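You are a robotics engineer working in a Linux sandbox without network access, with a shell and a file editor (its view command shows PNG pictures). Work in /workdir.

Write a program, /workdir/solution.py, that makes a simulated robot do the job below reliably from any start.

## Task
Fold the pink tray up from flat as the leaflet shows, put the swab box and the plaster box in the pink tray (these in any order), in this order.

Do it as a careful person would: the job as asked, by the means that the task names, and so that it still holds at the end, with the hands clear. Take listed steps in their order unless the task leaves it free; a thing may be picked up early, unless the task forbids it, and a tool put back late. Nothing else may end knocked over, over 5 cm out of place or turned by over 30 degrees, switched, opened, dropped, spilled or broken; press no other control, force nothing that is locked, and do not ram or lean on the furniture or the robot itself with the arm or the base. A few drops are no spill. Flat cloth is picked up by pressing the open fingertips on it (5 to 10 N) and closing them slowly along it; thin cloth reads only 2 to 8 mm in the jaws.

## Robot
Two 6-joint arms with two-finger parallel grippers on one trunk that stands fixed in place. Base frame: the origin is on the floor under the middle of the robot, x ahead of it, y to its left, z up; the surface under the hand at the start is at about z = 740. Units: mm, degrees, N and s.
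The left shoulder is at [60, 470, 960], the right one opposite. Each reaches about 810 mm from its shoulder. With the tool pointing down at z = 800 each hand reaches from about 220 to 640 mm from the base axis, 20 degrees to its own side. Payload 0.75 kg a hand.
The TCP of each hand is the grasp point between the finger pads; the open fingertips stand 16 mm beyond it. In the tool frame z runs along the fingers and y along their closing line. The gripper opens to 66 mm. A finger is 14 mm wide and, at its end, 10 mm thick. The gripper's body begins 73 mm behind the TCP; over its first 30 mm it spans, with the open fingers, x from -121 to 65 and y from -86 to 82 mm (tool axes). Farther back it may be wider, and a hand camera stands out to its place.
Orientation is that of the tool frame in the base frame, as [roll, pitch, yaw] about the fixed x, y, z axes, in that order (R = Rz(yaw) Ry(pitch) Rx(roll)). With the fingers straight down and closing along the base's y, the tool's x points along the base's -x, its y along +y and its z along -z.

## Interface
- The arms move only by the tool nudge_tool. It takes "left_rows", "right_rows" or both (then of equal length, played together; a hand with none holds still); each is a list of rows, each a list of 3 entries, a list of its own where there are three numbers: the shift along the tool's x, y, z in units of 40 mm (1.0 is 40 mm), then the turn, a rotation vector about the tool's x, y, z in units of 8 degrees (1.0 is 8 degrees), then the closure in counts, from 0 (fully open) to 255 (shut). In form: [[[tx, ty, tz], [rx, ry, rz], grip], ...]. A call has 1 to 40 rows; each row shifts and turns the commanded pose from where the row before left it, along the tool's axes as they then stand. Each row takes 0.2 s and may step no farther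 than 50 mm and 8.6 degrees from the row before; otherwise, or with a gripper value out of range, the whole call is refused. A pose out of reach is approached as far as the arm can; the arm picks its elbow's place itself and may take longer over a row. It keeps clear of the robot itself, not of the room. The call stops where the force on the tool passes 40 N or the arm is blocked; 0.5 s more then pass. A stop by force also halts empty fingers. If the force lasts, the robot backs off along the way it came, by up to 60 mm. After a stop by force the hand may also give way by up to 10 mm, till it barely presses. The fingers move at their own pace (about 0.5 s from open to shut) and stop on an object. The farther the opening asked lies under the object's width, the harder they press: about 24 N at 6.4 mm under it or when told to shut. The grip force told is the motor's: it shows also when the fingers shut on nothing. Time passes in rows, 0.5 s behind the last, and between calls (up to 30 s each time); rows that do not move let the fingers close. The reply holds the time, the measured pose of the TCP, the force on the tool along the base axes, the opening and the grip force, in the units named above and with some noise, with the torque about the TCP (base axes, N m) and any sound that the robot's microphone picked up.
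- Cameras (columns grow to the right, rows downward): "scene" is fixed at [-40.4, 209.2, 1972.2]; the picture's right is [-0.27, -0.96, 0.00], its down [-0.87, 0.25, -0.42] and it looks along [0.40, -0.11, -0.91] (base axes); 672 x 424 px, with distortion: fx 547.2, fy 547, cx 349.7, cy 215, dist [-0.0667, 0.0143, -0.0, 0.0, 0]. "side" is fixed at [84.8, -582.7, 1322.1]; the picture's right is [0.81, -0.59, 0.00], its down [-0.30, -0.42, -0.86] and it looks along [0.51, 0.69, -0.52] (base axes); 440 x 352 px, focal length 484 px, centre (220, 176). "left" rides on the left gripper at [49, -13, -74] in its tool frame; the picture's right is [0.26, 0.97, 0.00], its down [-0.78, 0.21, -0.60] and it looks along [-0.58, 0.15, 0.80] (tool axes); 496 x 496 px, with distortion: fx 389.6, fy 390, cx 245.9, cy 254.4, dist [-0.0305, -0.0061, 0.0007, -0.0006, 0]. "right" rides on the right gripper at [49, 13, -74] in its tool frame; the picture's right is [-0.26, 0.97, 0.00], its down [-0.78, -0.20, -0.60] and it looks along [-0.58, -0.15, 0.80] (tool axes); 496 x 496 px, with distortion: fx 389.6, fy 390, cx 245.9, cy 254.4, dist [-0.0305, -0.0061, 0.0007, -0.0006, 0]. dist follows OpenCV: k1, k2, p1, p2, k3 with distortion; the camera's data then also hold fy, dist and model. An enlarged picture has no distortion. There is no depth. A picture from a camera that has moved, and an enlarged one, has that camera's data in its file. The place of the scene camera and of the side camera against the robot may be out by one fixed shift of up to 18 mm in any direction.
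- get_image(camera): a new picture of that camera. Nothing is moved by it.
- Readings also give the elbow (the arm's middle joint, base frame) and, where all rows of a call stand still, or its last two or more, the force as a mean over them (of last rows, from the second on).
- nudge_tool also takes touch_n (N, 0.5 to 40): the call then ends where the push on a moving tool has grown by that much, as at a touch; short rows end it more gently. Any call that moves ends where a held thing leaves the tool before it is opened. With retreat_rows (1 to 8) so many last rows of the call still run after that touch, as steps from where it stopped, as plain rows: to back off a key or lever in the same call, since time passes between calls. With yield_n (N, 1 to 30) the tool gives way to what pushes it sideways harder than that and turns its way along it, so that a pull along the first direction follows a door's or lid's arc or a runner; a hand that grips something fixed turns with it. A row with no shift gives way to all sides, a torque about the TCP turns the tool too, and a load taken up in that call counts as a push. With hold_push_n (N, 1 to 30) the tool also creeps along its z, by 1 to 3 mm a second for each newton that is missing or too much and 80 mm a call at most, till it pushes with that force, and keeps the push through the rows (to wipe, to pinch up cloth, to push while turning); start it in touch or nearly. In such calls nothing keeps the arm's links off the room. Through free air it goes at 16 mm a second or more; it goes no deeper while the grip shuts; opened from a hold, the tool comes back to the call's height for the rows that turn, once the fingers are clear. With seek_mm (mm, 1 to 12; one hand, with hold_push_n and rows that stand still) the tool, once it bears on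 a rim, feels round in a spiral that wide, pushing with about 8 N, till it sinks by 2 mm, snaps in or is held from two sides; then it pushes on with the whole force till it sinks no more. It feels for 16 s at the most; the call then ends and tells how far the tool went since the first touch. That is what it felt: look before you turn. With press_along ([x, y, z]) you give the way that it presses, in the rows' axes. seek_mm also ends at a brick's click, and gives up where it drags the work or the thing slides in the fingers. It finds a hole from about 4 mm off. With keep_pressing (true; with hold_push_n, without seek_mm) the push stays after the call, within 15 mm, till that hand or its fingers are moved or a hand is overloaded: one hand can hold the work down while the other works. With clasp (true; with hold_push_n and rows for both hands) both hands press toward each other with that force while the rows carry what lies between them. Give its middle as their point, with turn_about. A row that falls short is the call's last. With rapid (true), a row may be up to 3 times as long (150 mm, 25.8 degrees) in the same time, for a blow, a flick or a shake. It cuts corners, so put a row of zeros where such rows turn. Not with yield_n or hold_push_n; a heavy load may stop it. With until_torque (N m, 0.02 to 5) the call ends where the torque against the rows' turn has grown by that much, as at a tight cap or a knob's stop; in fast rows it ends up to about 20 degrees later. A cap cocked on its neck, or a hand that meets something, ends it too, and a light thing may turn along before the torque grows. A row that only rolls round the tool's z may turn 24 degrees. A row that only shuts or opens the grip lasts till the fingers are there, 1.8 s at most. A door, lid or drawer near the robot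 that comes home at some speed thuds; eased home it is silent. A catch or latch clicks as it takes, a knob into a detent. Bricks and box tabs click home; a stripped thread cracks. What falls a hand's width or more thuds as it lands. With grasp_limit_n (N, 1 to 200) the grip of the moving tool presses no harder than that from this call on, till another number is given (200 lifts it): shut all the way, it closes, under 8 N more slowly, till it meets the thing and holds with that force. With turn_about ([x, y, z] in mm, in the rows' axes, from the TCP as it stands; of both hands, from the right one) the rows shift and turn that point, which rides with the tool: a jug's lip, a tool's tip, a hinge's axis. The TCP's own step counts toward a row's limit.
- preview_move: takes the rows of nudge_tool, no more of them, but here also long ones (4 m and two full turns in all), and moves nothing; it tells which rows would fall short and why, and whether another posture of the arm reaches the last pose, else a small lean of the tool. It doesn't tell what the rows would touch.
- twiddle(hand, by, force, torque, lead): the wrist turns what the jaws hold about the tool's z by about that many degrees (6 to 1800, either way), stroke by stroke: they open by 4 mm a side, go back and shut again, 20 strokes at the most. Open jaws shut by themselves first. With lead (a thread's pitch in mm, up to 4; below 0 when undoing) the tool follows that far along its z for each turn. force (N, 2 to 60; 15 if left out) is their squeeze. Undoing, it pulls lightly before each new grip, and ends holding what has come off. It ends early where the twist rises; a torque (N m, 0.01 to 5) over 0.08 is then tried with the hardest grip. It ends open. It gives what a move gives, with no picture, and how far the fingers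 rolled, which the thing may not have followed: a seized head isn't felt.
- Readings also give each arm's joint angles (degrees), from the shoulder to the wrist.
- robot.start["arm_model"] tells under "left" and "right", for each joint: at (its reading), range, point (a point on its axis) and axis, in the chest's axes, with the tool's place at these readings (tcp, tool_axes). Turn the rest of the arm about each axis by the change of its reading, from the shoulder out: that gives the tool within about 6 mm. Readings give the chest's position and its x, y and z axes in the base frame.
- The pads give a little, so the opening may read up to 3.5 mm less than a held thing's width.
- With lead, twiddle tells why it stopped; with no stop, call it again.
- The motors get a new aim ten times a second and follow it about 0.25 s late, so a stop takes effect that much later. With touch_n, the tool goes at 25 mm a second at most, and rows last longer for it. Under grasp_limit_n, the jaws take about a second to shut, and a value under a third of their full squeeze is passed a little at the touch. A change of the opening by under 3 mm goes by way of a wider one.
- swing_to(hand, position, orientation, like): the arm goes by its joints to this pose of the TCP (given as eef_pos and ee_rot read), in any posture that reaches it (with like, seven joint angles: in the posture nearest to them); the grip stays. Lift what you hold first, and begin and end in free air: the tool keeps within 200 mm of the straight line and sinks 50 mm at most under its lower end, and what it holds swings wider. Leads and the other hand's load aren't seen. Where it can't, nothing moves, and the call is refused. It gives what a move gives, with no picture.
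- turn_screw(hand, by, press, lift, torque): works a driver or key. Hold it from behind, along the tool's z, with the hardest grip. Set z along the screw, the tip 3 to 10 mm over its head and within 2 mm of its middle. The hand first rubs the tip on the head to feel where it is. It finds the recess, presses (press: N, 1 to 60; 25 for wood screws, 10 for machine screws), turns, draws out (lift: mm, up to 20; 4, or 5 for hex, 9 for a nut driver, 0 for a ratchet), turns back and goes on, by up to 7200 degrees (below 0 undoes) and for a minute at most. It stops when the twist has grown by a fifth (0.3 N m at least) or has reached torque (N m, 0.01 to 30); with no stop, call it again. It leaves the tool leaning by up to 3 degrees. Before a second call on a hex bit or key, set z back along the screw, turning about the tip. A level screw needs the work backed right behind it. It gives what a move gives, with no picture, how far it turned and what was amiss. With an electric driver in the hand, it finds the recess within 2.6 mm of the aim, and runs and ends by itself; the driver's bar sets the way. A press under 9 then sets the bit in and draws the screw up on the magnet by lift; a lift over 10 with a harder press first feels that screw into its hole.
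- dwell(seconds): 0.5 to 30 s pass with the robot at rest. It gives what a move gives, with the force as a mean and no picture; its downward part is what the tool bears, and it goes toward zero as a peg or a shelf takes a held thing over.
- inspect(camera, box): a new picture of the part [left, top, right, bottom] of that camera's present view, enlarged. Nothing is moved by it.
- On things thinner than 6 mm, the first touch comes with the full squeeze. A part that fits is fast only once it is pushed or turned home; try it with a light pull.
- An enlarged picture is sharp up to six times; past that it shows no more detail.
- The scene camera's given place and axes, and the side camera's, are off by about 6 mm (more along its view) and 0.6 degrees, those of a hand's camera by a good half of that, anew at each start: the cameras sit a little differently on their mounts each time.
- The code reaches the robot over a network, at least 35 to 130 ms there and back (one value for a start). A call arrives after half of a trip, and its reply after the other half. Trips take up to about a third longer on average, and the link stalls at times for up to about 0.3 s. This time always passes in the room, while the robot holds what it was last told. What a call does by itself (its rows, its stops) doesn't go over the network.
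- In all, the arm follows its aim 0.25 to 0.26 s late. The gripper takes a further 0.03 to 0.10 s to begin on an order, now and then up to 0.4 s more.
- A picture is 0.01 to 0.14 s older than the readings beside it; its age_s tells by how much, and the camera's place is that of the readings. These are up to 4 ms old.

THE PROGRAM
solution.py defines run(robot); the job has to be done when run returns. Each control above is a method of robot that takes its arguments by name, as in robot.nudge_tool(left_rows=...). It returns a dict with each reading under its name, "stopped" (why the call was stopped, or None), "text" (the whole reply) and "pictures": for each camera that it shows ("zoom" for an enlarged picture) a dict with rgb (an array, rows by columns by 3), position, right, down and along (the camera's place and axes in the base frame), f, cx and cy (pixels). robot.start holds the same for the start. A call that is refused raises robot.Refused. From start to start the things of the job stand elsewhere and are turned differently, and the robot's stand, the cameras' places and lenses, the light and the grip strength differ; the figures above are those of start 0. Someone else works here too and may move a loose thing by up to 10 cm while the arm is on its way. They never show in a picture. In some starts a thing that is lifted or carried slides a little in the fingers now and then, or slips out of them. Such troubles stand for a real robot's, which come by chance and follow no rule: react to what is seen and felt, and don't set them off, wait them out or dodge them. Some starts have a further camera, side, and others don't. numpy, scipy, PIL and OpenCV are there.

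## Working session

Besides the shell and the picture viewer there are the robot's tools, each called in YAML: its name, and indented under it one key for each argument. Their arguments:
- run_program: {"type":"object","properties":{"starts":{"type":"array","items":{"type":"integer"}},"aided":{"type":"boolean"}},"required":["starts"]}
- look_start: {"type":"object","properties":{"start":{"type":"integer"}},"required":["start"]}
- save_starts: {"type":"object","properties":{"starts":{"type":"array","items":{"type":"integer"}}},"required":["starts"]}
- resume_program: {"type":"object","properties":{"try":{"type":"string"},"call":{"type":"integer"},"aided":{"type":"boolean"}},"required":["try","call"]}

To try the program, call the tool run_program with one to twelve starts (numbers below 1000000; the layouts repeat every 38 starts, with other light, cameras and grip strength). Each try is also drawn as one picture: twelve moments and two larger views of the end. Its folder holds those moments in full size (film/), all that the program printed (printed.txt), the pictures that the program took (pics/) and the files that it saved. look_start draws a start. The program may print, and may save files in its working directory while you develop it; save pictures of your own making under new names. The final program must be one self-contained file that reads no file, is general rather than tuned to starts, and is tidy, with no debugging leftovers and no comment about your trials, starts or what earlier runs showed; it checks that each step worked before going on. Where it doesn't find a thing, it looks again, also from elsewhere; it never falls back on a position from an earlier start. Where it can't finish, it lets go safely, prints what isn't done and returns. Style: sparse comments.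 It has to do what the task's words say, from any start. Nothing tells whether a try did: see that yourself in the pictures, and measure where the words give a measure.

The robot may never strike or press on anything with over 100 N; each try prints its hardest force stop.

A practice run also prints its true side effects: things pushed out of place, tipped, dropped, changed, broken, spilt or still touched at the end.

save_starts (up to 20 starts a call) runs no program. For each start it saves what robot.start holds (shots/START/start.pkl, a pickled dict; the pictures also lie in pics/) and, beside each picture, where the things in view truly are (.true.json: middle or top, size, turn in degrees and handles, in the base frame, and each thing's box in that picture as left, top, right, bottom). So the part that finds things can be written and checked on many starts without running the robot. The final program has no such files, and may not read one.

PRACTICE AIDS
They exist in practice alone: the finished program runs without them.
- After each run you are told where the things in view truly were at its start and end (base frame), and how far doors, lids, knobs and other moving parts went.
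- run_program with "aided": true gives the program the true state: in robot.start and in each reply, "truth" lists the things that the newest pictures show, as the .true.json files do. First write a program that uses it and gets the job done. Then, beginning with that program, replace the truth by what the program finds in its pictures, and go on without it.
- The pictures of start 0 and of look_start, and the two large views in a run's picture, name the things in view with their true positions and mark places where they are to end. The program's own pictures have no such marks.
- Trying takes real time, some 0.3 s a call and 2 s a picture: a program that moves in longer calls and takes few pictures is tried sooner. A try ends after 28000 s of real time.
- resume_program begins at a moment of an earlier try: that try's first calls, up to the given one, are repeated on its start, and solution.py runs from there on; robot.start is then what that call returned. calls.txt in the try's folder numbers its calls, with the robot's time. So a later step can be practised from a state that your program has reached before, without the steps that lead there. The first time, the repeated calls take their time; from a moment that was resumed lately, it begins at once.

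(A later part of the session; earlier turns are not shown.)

```bash
cd /workdir; sed -n 331,640p src/c_work.py
```

```text
    def lower(self, arm, point, tool, short=GRIP_DEPTH + 3):
        arm.line(point + 12 * Z, tool, step=8)
        arm.line(point, step=4)
        arm.wait(1)
        self.move()
        if arm.point()[2] > point[2] + short:
            raise Trouble('something is in the way below the hand')

    def pack(self, name, arm, *grasp):
        box = self.eyes.boxes[name]
        point, tool = self.grasp_poses(box, *grasp)[0]
        take, put = self.grasp_poses(self.hover(arm, name, point + GRIP_DEPTH * Z, tool), *grasp)
        arm.line(take[0] + (GRIP_DEPTH + 14) * Z, take[1], step=8)
        self.move()
        self.lower(arm, *take, 8)
        arm.line(opening=24)
        arm.wait(4)
        self.move()
        if arm.width < 31:
            raise Trouble(f'the fingers missed the {name}')
        try:
            arm.line(take[0] + CARRY * Z, step=9)
            self.move()
            arm.swing(put[0] + CARRY * Z, put[1])
            arm.wait(1)
            self.move()
            self.lower(arm, *put)
        except Trouble:
            arm.forget()
            if arm.width > 31:
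                arm.rise(take[0][2] - TABLE + CARRY, 8)
                arm.swing(take[0] + CARRY * Z, take[1])
                self.lower(arm, *take)
            raise
        arm.line(opening=arm.width + 8)
        arm.wait(3)
        arm.rise(max(80, box[5] + 25), 7)
        self.move()


# ---------------------------------------------------------------- the job

# Room on the table for the flat blank and the fingers: least u, most u and most v, on the lifting arm's side.
WORK_ROOM = np.array([(-152, 152, 117), (-228, 228, 68), (-5, 48, 143)])
EASY = 52
SHIFTS = np.array(sorted(itertools.product(range(-200, 201, 10), repeat=2), key=np.linalg.norm)[3:])


class Job:
    def __init__(self, robot):
        self.body = Body(robot)
        self.eyes = Eyes(self.body)
        self.hands = Hands(self.body, self.eyes)
        self.to_do = ['folding the tray'] + [f'packing the {name}' for name in BOXES]

    def attempt(self, stroke, *arguments):
        """Gives the trouble that ended a stroke early, if any."""
        try:
            stroke(*arguments)
        except Trouble as trouble:
            print(f'{stroke.__name__}: {trouble}')
            self.hands.let_go()
            return trouble

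    def look_round(self):
        self.eyes.follow_tray()
        self.eyes.survey()

    def choose_bench(self):
        """The place for the folding: within both arms' reach and clear of the things on either side."""
        offset = np.mean([arm.errors[12:14] for arm in self.body.arms], 0)
        band = MAP[np.abs(MAP[:, 0, 0] - offset[0] - BENCH_X - 30) < 110]
        crowd = np.minimum(self.eyes.cluttered(band + 50 * Z).sum(0), 6)

        def cost(y):
            return crowd @ np.exp((200 - np.abs(band[0, :, 1] - offset[1] - y)) / 35) + (y / 40) ** 2

        y = min(np.r_[-85:-19:5, 20:91:5], key=cost)
        self.bench, self.lifter = np.r_[offset + [BENCH_X, y], -90], self.body.on(-y)

    def room(self, box, tray):
        u, v = Frame(tray, self.lifter.side).local(footprint(box)).T[:2, :, None]
        return np.max([WORK_ROOM[:, 0] - u, u - WORK_ROOM[:, 1], np.abs(v) - WORK_ROOM[:, 2]], 0).min()

    def taken(self, points, name):
        """Which points lie in the other box or in the tray's walls."""
        other = next(box for key, box in self.eyes.boxes.items() if key != name)
        hit = (np.abs(Frame(other).local(points)[:, :2]) < other[3:5] / 2).all(1)
        if self.eyes.tray[3:].max() < 45:
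            return hit
        reach = np.abs(Frame(self.eyes.tray).local(points)[:, :2])
        return hit | ((reach < [HALF_LENGTH + 4, HALF_WIDTH + 6]).all(1) & (reach > [INSIDE - 1, HALF_WIDTH - 3]).any(1))

    def slides(self, name, good):
        """Free places that are good and that a box can slide to, nearest first."""
        box = self.eyes.boxes[name]

        def blocked(box):
            points = footprint(box, 4)
            return (self.taken(points, name) | self.eyes.cluttered(points)).sum()

        for shift in SHIFTS:
            goal = box + np.r_[shift, np.zeros(4)]
            path = np.linspace(box, goal, int(np.linalg.norm(shift) / 15) + 2)
            if not blocked(goal) and max(map(blocked, path)) <= blocked(box) and good(goal):
                yield goal

    def shift_box(self, name, good):
        box, ways = self.eyes.boxes[name], []
        for goal in itertools.islice(self.slides(name, good), 6):
            tops = [Frame(place)(0, 0, box[5]) for place in (box, goal)]
            for arm, bearing, heading in itertools.product(self.body.arms, range(-90, 91, 45), range(-120, 121, 30)):
                way = arm.shoulder - tops[0]
                frame = Frame([0, 0, np.degrees(np.arctan2(way[1], way[0])) + bearing])
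                for lean in range(6, 47, 5):
                    tool = frame.tool(heading - bearing, lean)
                    if all(arm.reaches(arm.solve(top, tool, give=0), 5) for top in tops):
                        cost = lean + (abs(heading) + abs(bearing)) / 20 + np.linalg.norm(goal - box) / 4
                        ways.append((cost + sum(self.eyes.risk(top, tool) for top in tops), arm, tool, goal))
                        break
        if ways:
            self.attempt(self.hands.slide_box, name, *min(ways, key=lambda way: way[0])[1:])
            self.look_round()
        return bool(ways)

    def clear_room(self, tray, margin=0):
        for _ in range(8):
            in_way = [name for name, box in self.eyes.boxes.items() if self.room(box, tray) < margin]
            if not any(self.shift_box(name, lambda box: self.room(box, tray) > margin + wish)
                       for wish in (10, 4) for name in in_way):
                return

    def bring_to_bench(self):
        for _ in range(8):
            self.clear_room(self.bench, 4)
            miss = self.eyes.tray[:3] - self.bench
            if -5 < miss[0] < 8 and abs(miss[1]) < 15 and abs(miss[2]) < 4 and self.eyes.touches[self.lifter]:
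                return
            self.attempt(self.hands.drag, self.bench)
            self.look_round()
        raise Trouble('the blank does not stay where it can be folded')

    def stroke(self, stroke, *arguments, scans=(), peek=None):
        """Clears the room for a stroke on the tray, makes it and sees what came of it."""
        if (np.abs(self.eyes.tray[:3] - self.bench) > [38, 35, 10]).any() or self.eyes.tray[0] < self.bench[0] - 9:
            self.bring_to_bench()
        if self.eyes.tray[WALLS[1]] < 45:
            self.clear_room(self.eyes.tray.copy(), -3)
        trouble, slant = self.attempt(stroke, *arguments), None
        if peek:
            arm, spot, heading = peek
            tray = Frame(self.eyes.tray, arm.side)
            self.eyes.aside(self.hands.other(arm))
            slant = self.eyes.peek(arm, tray(*spot), tray.tool(heading))
        self.eyes.follow_tray(scans, slant)
        if trouble:
            self.eyes.survey()
        if isinstance(trouble, OutOfReach):
            self.bring_to_bench()

    def raise_wall(self, end):
        hinge, ears = WALLS[end], [EARS[end, side] for side in SIGNS]
        scans = [(hinge, np.arange(0, 101, 5))]
        peek = self.hands.other(self.lifter), (90, 60 * end, 0), -15
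        preloads = itertools.cycle((6, 3, 9, 5, 8, 1) if end > 0 else (10, 13, 8, 11, 6))
        over = 178 if end > 0 else 168
        for _ in range(10):
            angle = self.eyes.tray[hinge]
            if angle > (79 if over < 190 else 73):
                return
            if angle < 19:
                self.stroke(self.hands.lift_wall, self.lifter, end, next(preloads), scans=scans, peek=peek)
                continue
            over = min(over + (88 - angle) * (angle > 60), 192)
            self.stroke(self.hands.fold_wall, self.lifter, end, over, peek=peek,
                        scans=scans + [(ears, [(a, a) for a in range(-40, 11, 8)])])
        raise Trouble('a long wall does not stay up')

    def tuck_ear(self, side, end):
        hinge, over = EARS[end, side], 170
        for _ in range(5):
            angle = self.eyes.tray[hinge]
            if angle > 78:
                return
            over = min(over + (90 - angle) * (angle > 50), 184)
            self.stroke(self.hands.fold_ear, self.body.on(side), end, over, scans=[(hinge, np.arange(-40, 131, 6))])
        raise Trouble('an ear does not stay in')

    def close_side(self, side):
        arm, hinges, clicks = self.body.on(side), FLAPS[side], self.body.clicks
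        ears, opened = [EARS[end, side] for end in SIGNS], False
        look = dict(scans=[(hinges, FLAP_STATES)], peek=(arm, (140, 0, 0), 90))
        preloads = itertools.cycle((9, 7, 11, 5, 13))
        presses = [(86, 0, 14), (84, 30, 18), (84, -30, 18), (82, 0, 24), (88, 0, 24)]
        for _ in range(14):
            angles, clicked = self.eyes.tray[hinges], self.body.clicks >= clicks + 2
            closed = angles[0] > 76
            if closed and (clicked or not presses):
                self.eyes.tray[hinges + ears] = *FLAP_STATES[-1], 90, 90
                self.eyes.locked += hinges + ears
                return None if clicked else print('The tabs of one side were not heard to click home.')
            if closed:
                self.stroke(self.hands.seat_tabs, arm, *presses.pop(0), scans=look['scans'])
            elif angles.sum() > 95 and not opened:
                self.stroke(self.hands.open_flap, arm, **look)
            elif flap_edge(angles)[1] < 14:
                self.stroke(self.hands.lift_flap, arm, next(preloads), **look)
            else:
                self.stroke(self.hands.roll_flap, arm, **look)
            opened = not closed and angles.sum() > 95 and not opened
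        raise Trouble('a side does not close')

    def fold(self):
        self.eyes.park()
        self.eyes.find_tray()
        self.eyes.gauge()
        for arm in self.body.arms:
            any(self.eyes.calibrate(arm, False) for _ in range(2))
        self.eyes.survey()
        self.choose_bench()
        for arm in self.body.arms:
            for _ in range(3):
                self.bring_to_bench()
                if self.eyes.calibrate(arm, True):
                    break
            else:
                raise Trouble(f'the {arm.name} camera does not make out the blank')
        self.bench[0] = BENCH_X + np.mean([arm.errors[12] for arm in self.body.arms])
        self.bring_to_bench()
        for end in SIGNS:
            self.raise_wall(end)
        for side, end in itertools.product((1, -1), repeat=2):
            self.tuck_ear(side, end)
        for _ in range(3):
            self.stroke(self.hands.straighten, self.lifter)
            if min(self.eyes.tray[list(WALLS.values())]) > 78:
                break
        for side in 1, -1:
            self.close_side(side)

    def stowed(self, name):
        box = self.eyes.boxes[name]
        return box[5] != ON_RIM[2] and self.eyes.within(footprint(box), 8).all()

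    def slots(self, name):
        """Where along the tray a box and the fingers round it have room."""
        other = next(key for key in BOXES if key != name)
        if not self.stowed(other):
            return [-38, 38]
        u = Frame(self.eyes.tray).local(footprint(self.eyes.boxes[other]))[:, 0]
        gaps = (-INSIDE, u.min()), (u.max(), INSIDE)
        return [(low + high) / 2 for low, high in gaps if high - low > self.eyes.boxes[name][3] + 24]

    def grasps(self, name, box):
        """Ways to take a box and set it into the tray, each with its cost."""
        fingers = Frame(box).world(np.array(list(itertools.product((-47, -40, -33, 33, 40, 47), (-11, 11), [0]))))
        if box[5] < ON_RIM[2] and self.taken(fingers, name).any():
            return
        for arm, way, slot in itertools.product(self.body.arms, SIGNS, self.slots(name)):
            for lean in range(0, 36, 5):
                poses = self.hands.grasp_poses(box, way, lean, slot)
                joints = [arm.solve(*pose, give=7) for pose in poses]
                if all(arm.reaches(q, 2) for q in joints):
                    tilts = [np.linalg.norm(turn_of(arm.pose(q)[1].T @ tool)) for q, (_, tool) in zip(joints, poses)]
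                    cost = lean + 3 * sum(tilts) + self.eyes.risk(*poses[0]) + 12 * (slot * arm.side < 0)
                    yield cost, arm, way, lean, slot

    def pack(self):
        self.look_round()
        for _ in range(12):
            outside = [name for name in BOXES if not self.stowed(name)]
            self.to_do = [f'packing the {name}' for name in outside]
            if not outside:
                return
            names = outside if self.slots(outside[0]) else [name for name in BOXES if name not in outside]
            ways = [(cost, name, *way) for name in names for cost, *way in self.grasps(name, self.eyes.boxes[name])]
            best = min(ways, key=lambda way: way[0], default=[np.inf])
            if best[0] > EASY and any(self.shift_box(name, lambda box: any(
                    way[0] < EASY - 8 for way in self.grasps(name, box))) for name in names):
                continue
            if not ways:
                break
            if self.attempt(self.hands.pack, *best[1:]):
                self.eyes.fallen.add(best[1])
            self.look_round()
        raise Trouble('a box cannot be brought into the tray')


def run(robot):
    job = Job(robot)
    try:
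        job.fold()
        job.to_do.pop(0)
        job.pack()
        print('The tray is folded and holds both boxes.')
    except Trouble as trouble:
        print(f'Stopped because {trouble}. Not done: {", ".join(job.to_do)}.')
        try:
            job.hands.let_go()
        except Trouble as trouble:
            print(f'At the end {trouble}.')
```

```bash
cd /workdir; cat spy.py; cat tools/build.sh; cat tools/brief.py; ps aux | grep python | head
```

```text
"""practice harness: log.txt (one line per stroke/look) and calls.log (one line per move)"""
import sys,time,pickle
import numpy as np
N='front wall,back wall,left front ear,right front ear,left back ear,right back ear,left outer wall,left wall top,left inner wall,right outer wall,right wall top,right inner wall'.split(',')
KEYS=('time','left_','right_','chest','left joints','right joints','stops so far')
def f(a,d=0): return '['+' '.join(f'{x:.{d}f}' for x in np.ravel(a))+']'
class Spy:
    def __init__(s,r): s._r=r; s.n=0; s.start=r.start; s.Refused=r.Refused; s.T={}; s.t=0; s.note(r.start)
    def note(s,r):
        s.now={t['name'].replace('pink tray ','').replace('pink ',''):t for t in r.get('truth',[])}; s.T.update(s.now); s.t=r.get('time',s.t)
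    def __getattr__(s,k):
        def g(**kw):
            r=getattr(s._r,k)(**kw); s.n+=1; s.note(r)
            ex=' / '.join(l for l in r['text'].split('\n') if not l.startswith(KEYS))
            if (k=='nudge_tool' and ex) or 'heard' in ex or r['stopped']: print('  TEXT',s.n,ex[:200],r['stopped'])
            return r
        return g
    def pose(s):
        if 'tray' not in s.T: return np.zeros(3)
        t=s.T['tray']; c=np.array(t['centre'][:2]); y=t['yaw']; y=y if y<0 else y-180
        a=np.radians(y); u=np.array([np.cos(a),np.sin(a)]); num=den=0
        for n,p in s.now.items():
            if 'wall' in n and ('left' in n or 'right' in n) and 'pivot' in p and 'tray' in s.now:
                d=np.array(p['pivot'][:2])-c; l=d@u; num+=l*(u[0]*d[1]-u[1]*d[0]); den+=l*l
        return np.r_[c,y+(np.degrees(num/den) if den else 0)]
    def angles(s): return np.array([s.T.get(n,{}).get('now',0) for n in N])
    def box(s,n):
        t=s.T.get(n); return np.r_[t['centre'],t['yaw']%180,t['tilt']] if t else np.zeros(5)
def wrap(g):
    run,Body,Job,Eyes,Frame=(g[k] for k in('run','Body','Job','Eyes','Frame')); S={}
    def patch(c,name,new):
        old=getattr(c,name); setattr(c,name,lambda *a,**k:new(old,*a,**k))
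    def init(old,job,robot): old(job,robot); S['job']=job
    def move(old,body,*h):
        busy=[a for a in body.arms if a.plan]; fr=sys._getframe(2)
        if fr.f_code.co_name=='then': fr=fr.f_back
        try: return old(body,*h)
        finally:
            r=S['r']; T=Frame(S['job'].eyes.tray); A=r.angles()
            if busy:
                S['log'].write(f"{r.n} {fr.f_code.co_name}:{fr.f_lineno} "+' '.join(f"{a.name[0]}{f(T.local(a.point()))} e{f((a.point()-a.point(q=a.aim))@T.axes)} F{f(-a.force@T.axes)} w{a.width:.0f}" for a in busy)+f" | {f(r.pose())} {f(A)}"+''.join(' '+f(r.box(n)) for n in('swab box','plaster box') if n in r.now and S.get('name') in('pack','slide_box'))+'\n')
                S['trace'].append(A)
    def attempt(old,job,stroke,*args):
        S['trace']=[]; S['name']=stroke.__name__; r=S['r']; n=r.n
        ok=old(job,stroke,*args); tr=np.array(S['trace'] or [r.angles()]); ch=np.flatnonzero(np.ptp(tr,axis=0)>9)
        print(f"{n}-{r.n} t{r.t:.0f} {stroke.__name__}",*[a.name if hasattr(a,'name') else f(a) if np.ndim(a)==1 else '' if np.ndim(a) else a if isinstance(a,str) else f'{a:.0f}' for a in args],'FAILED' if ok else '',' '.join(''.join(w[0] for w in N[i].split()).upper()+f'^{tr[:,i].max():.0f}' for i in ch))
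        return ok
    def fit_tray(old,e,*a):
        ok=old(e,*a); r=S['r']; d=e.tray[3:]-r.angles()
        print(f"    see {f(e.tray[:3])} d{f(e.tray[:3]-r.pose(),1)} "+(f"true{f(r.angles())} "+' '.join(f'{i}:{x:+.0f}' for i,x in enumerate(d) if abs(x)>4) if r.T else f(e.tray[3:]))+f" m{S.get('m',0):.2f}",'' if ok else 'NOMATCH'); return ok
    def match(old,v,*a): S['m']=old(v,*a); S.setdefault('ms',{})[a[0]]=S['m']; return S['m']
    def survey(old,e):
        old(e); r=S['r']; off=(e.tray[:3]-r.pose())[:2]
        print('    boxes',*[f"{f(b)} m{S['ms'][n]:.2f}"+(f" d{f(np.r_[b[:2]-off-r.box(n)[:2],(b[2]-r.box(n)[3]+90)%180-90])} z{r.box(n)[2]:.0f} t{r.box(n)[4]:.0f}" if r.T else '') for n,b in e.boxes.items()])
    def hover(old,h,arm,name,*a):
        b=old(h,arm,name,*a); print(f"    hover d{f((b-h.eyes.boxes[name])[:3],1)} m{S['m']:.2f}"); return b
    def flap(old,e,arm,a):
        t=old(e,arm,a); i=g['FLAPS'][arm.side]; print(f"    FLAP {S['r'].n} {f(t[i])} true {f(S['r'].angles()[np.array(i)-3])} d{f(t[:2]-e.tray[:2],1)}"); return t
    def bench(old,job): old(job); print('bench',f(job.bench),job.lifter.name,'shift',f(job.eyes.shift))
    fe=g['fit_errors']
    def fit_errors(arm,sights,touches):
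        e=fe(arm,sights,touches); print('  cal',arm.name,len(sights),None if e is None else f"off{f(e[:6],1)} sag{f(e[7:11],2)} bp{f(e[12:15],1)} mp{f(e[15:18],1)}"); return e
    g['fit_errors']=fit_errors
    for c,n,new in((Job,'__init__',init),(Body,'move',move),(Job,'attempt',attempt),(Eyes,'fit_tray',fit_tray),(g['View'],'match',match),(Eyes,'survey',survey),(g['Hands'],'hover',hover),(Job,'choose_bench',bench),(Eyes,'flap_in_hand',flap)): patch(c,n,new)
    def spied(robot):
        out=sys.stdout; sys.stdout=open('log.txt','w',buffering=1); S.update(r=Spy(robot),log=open('calls.log','w',buffering=1),trace=[]); t=time.time()
        try: run(S['r'])
        finally: print(f"END calls {S['r'].n} t{S['r'].t:.0f} real {time.time()-t:.0f} cpu {time.process_time():.0f} clicks {S['job'].body.clicks}"); sys.stdout=out
    spied.S=S
    return spied
#!/bin/bash
# build.sh -> prog.py ; build.sh dev -> solution.py wraps prog with logging ; build.sh final -> solution.py = prog.py
cd /workdir; (cat src/a_core.py; echo; echo; cat src/b_see.py; echo; echo; cat src/c_work.py) > prog.py
[ "$1" = final ] && cp prog.py solution.py
[ "$1" = dev ] && (cat prog.py; echo; echo "import sys; sys.path.insert(0,'/workdir'); import spy; run=spy.wrap(globals())") > solution.py
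true
"""brief.py RUN [starts] : one compact paragraph per start"""
import sys,glob,re
run=sys.argv[1]
for d in sorted(glob.glob(f'/workdir/runs/{run}_start*'),key=lambda d:int(d.split('start')[1])):
    n=d.split('start')[1]
    if sys.argv[2:] and n not in sys.argv[2:]: continue
    out=[]
    for l in open(d+'/log.txt'):
        l=l.rstrip()
        m=re.match(r'(\d+)-(\d+) t\d+ (\w+) ?(.*)',l)
        if m:
            a=re.sub(r'\[.*?\]| [LR][FB]E\^0','',m[4]).replace('left','L').replace('right','R').replace(' box','').split()
            keep=m[3] in('roll_flap','lift_flap','lift_wall') or 'FAILED' in a
            out.append(f"{m[3]}({' '.join(x for x in a if keep or '^' not in x)})"+(f'@{m[1]}' if 'FAILED' in a or m[3]=='roll_flap' else ''))
        elif 'TEXT' in l:
            m=re.match(r' *TEXT (\d+) (.*)',l); t=m[2]
            out.append(f"<{m[1]} "+('FORCE '+t.split('(')[1][0] if 'passed its limit' in t else t.replace(' None','').replace('heard: ','')[:40])+'>')
        elif l.startswith('bench'): out.append(l.split('shift')[0])
        elif 'NOMATCH' in l: out.append('NOMATCH')
        elif not l.startswith(' ') and 'cut short' not in l: out.append('{'+l[:130]+'}')
    s=' '.join(out); s=re.sub(r'(fold_ear\(\w -?1 170\) ){4}','ears ',s)
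    print(f'## {n}:',s)
agent     1714  0.0  0.0   4320  2636 ?        S    16:42   0:00 grep python
```

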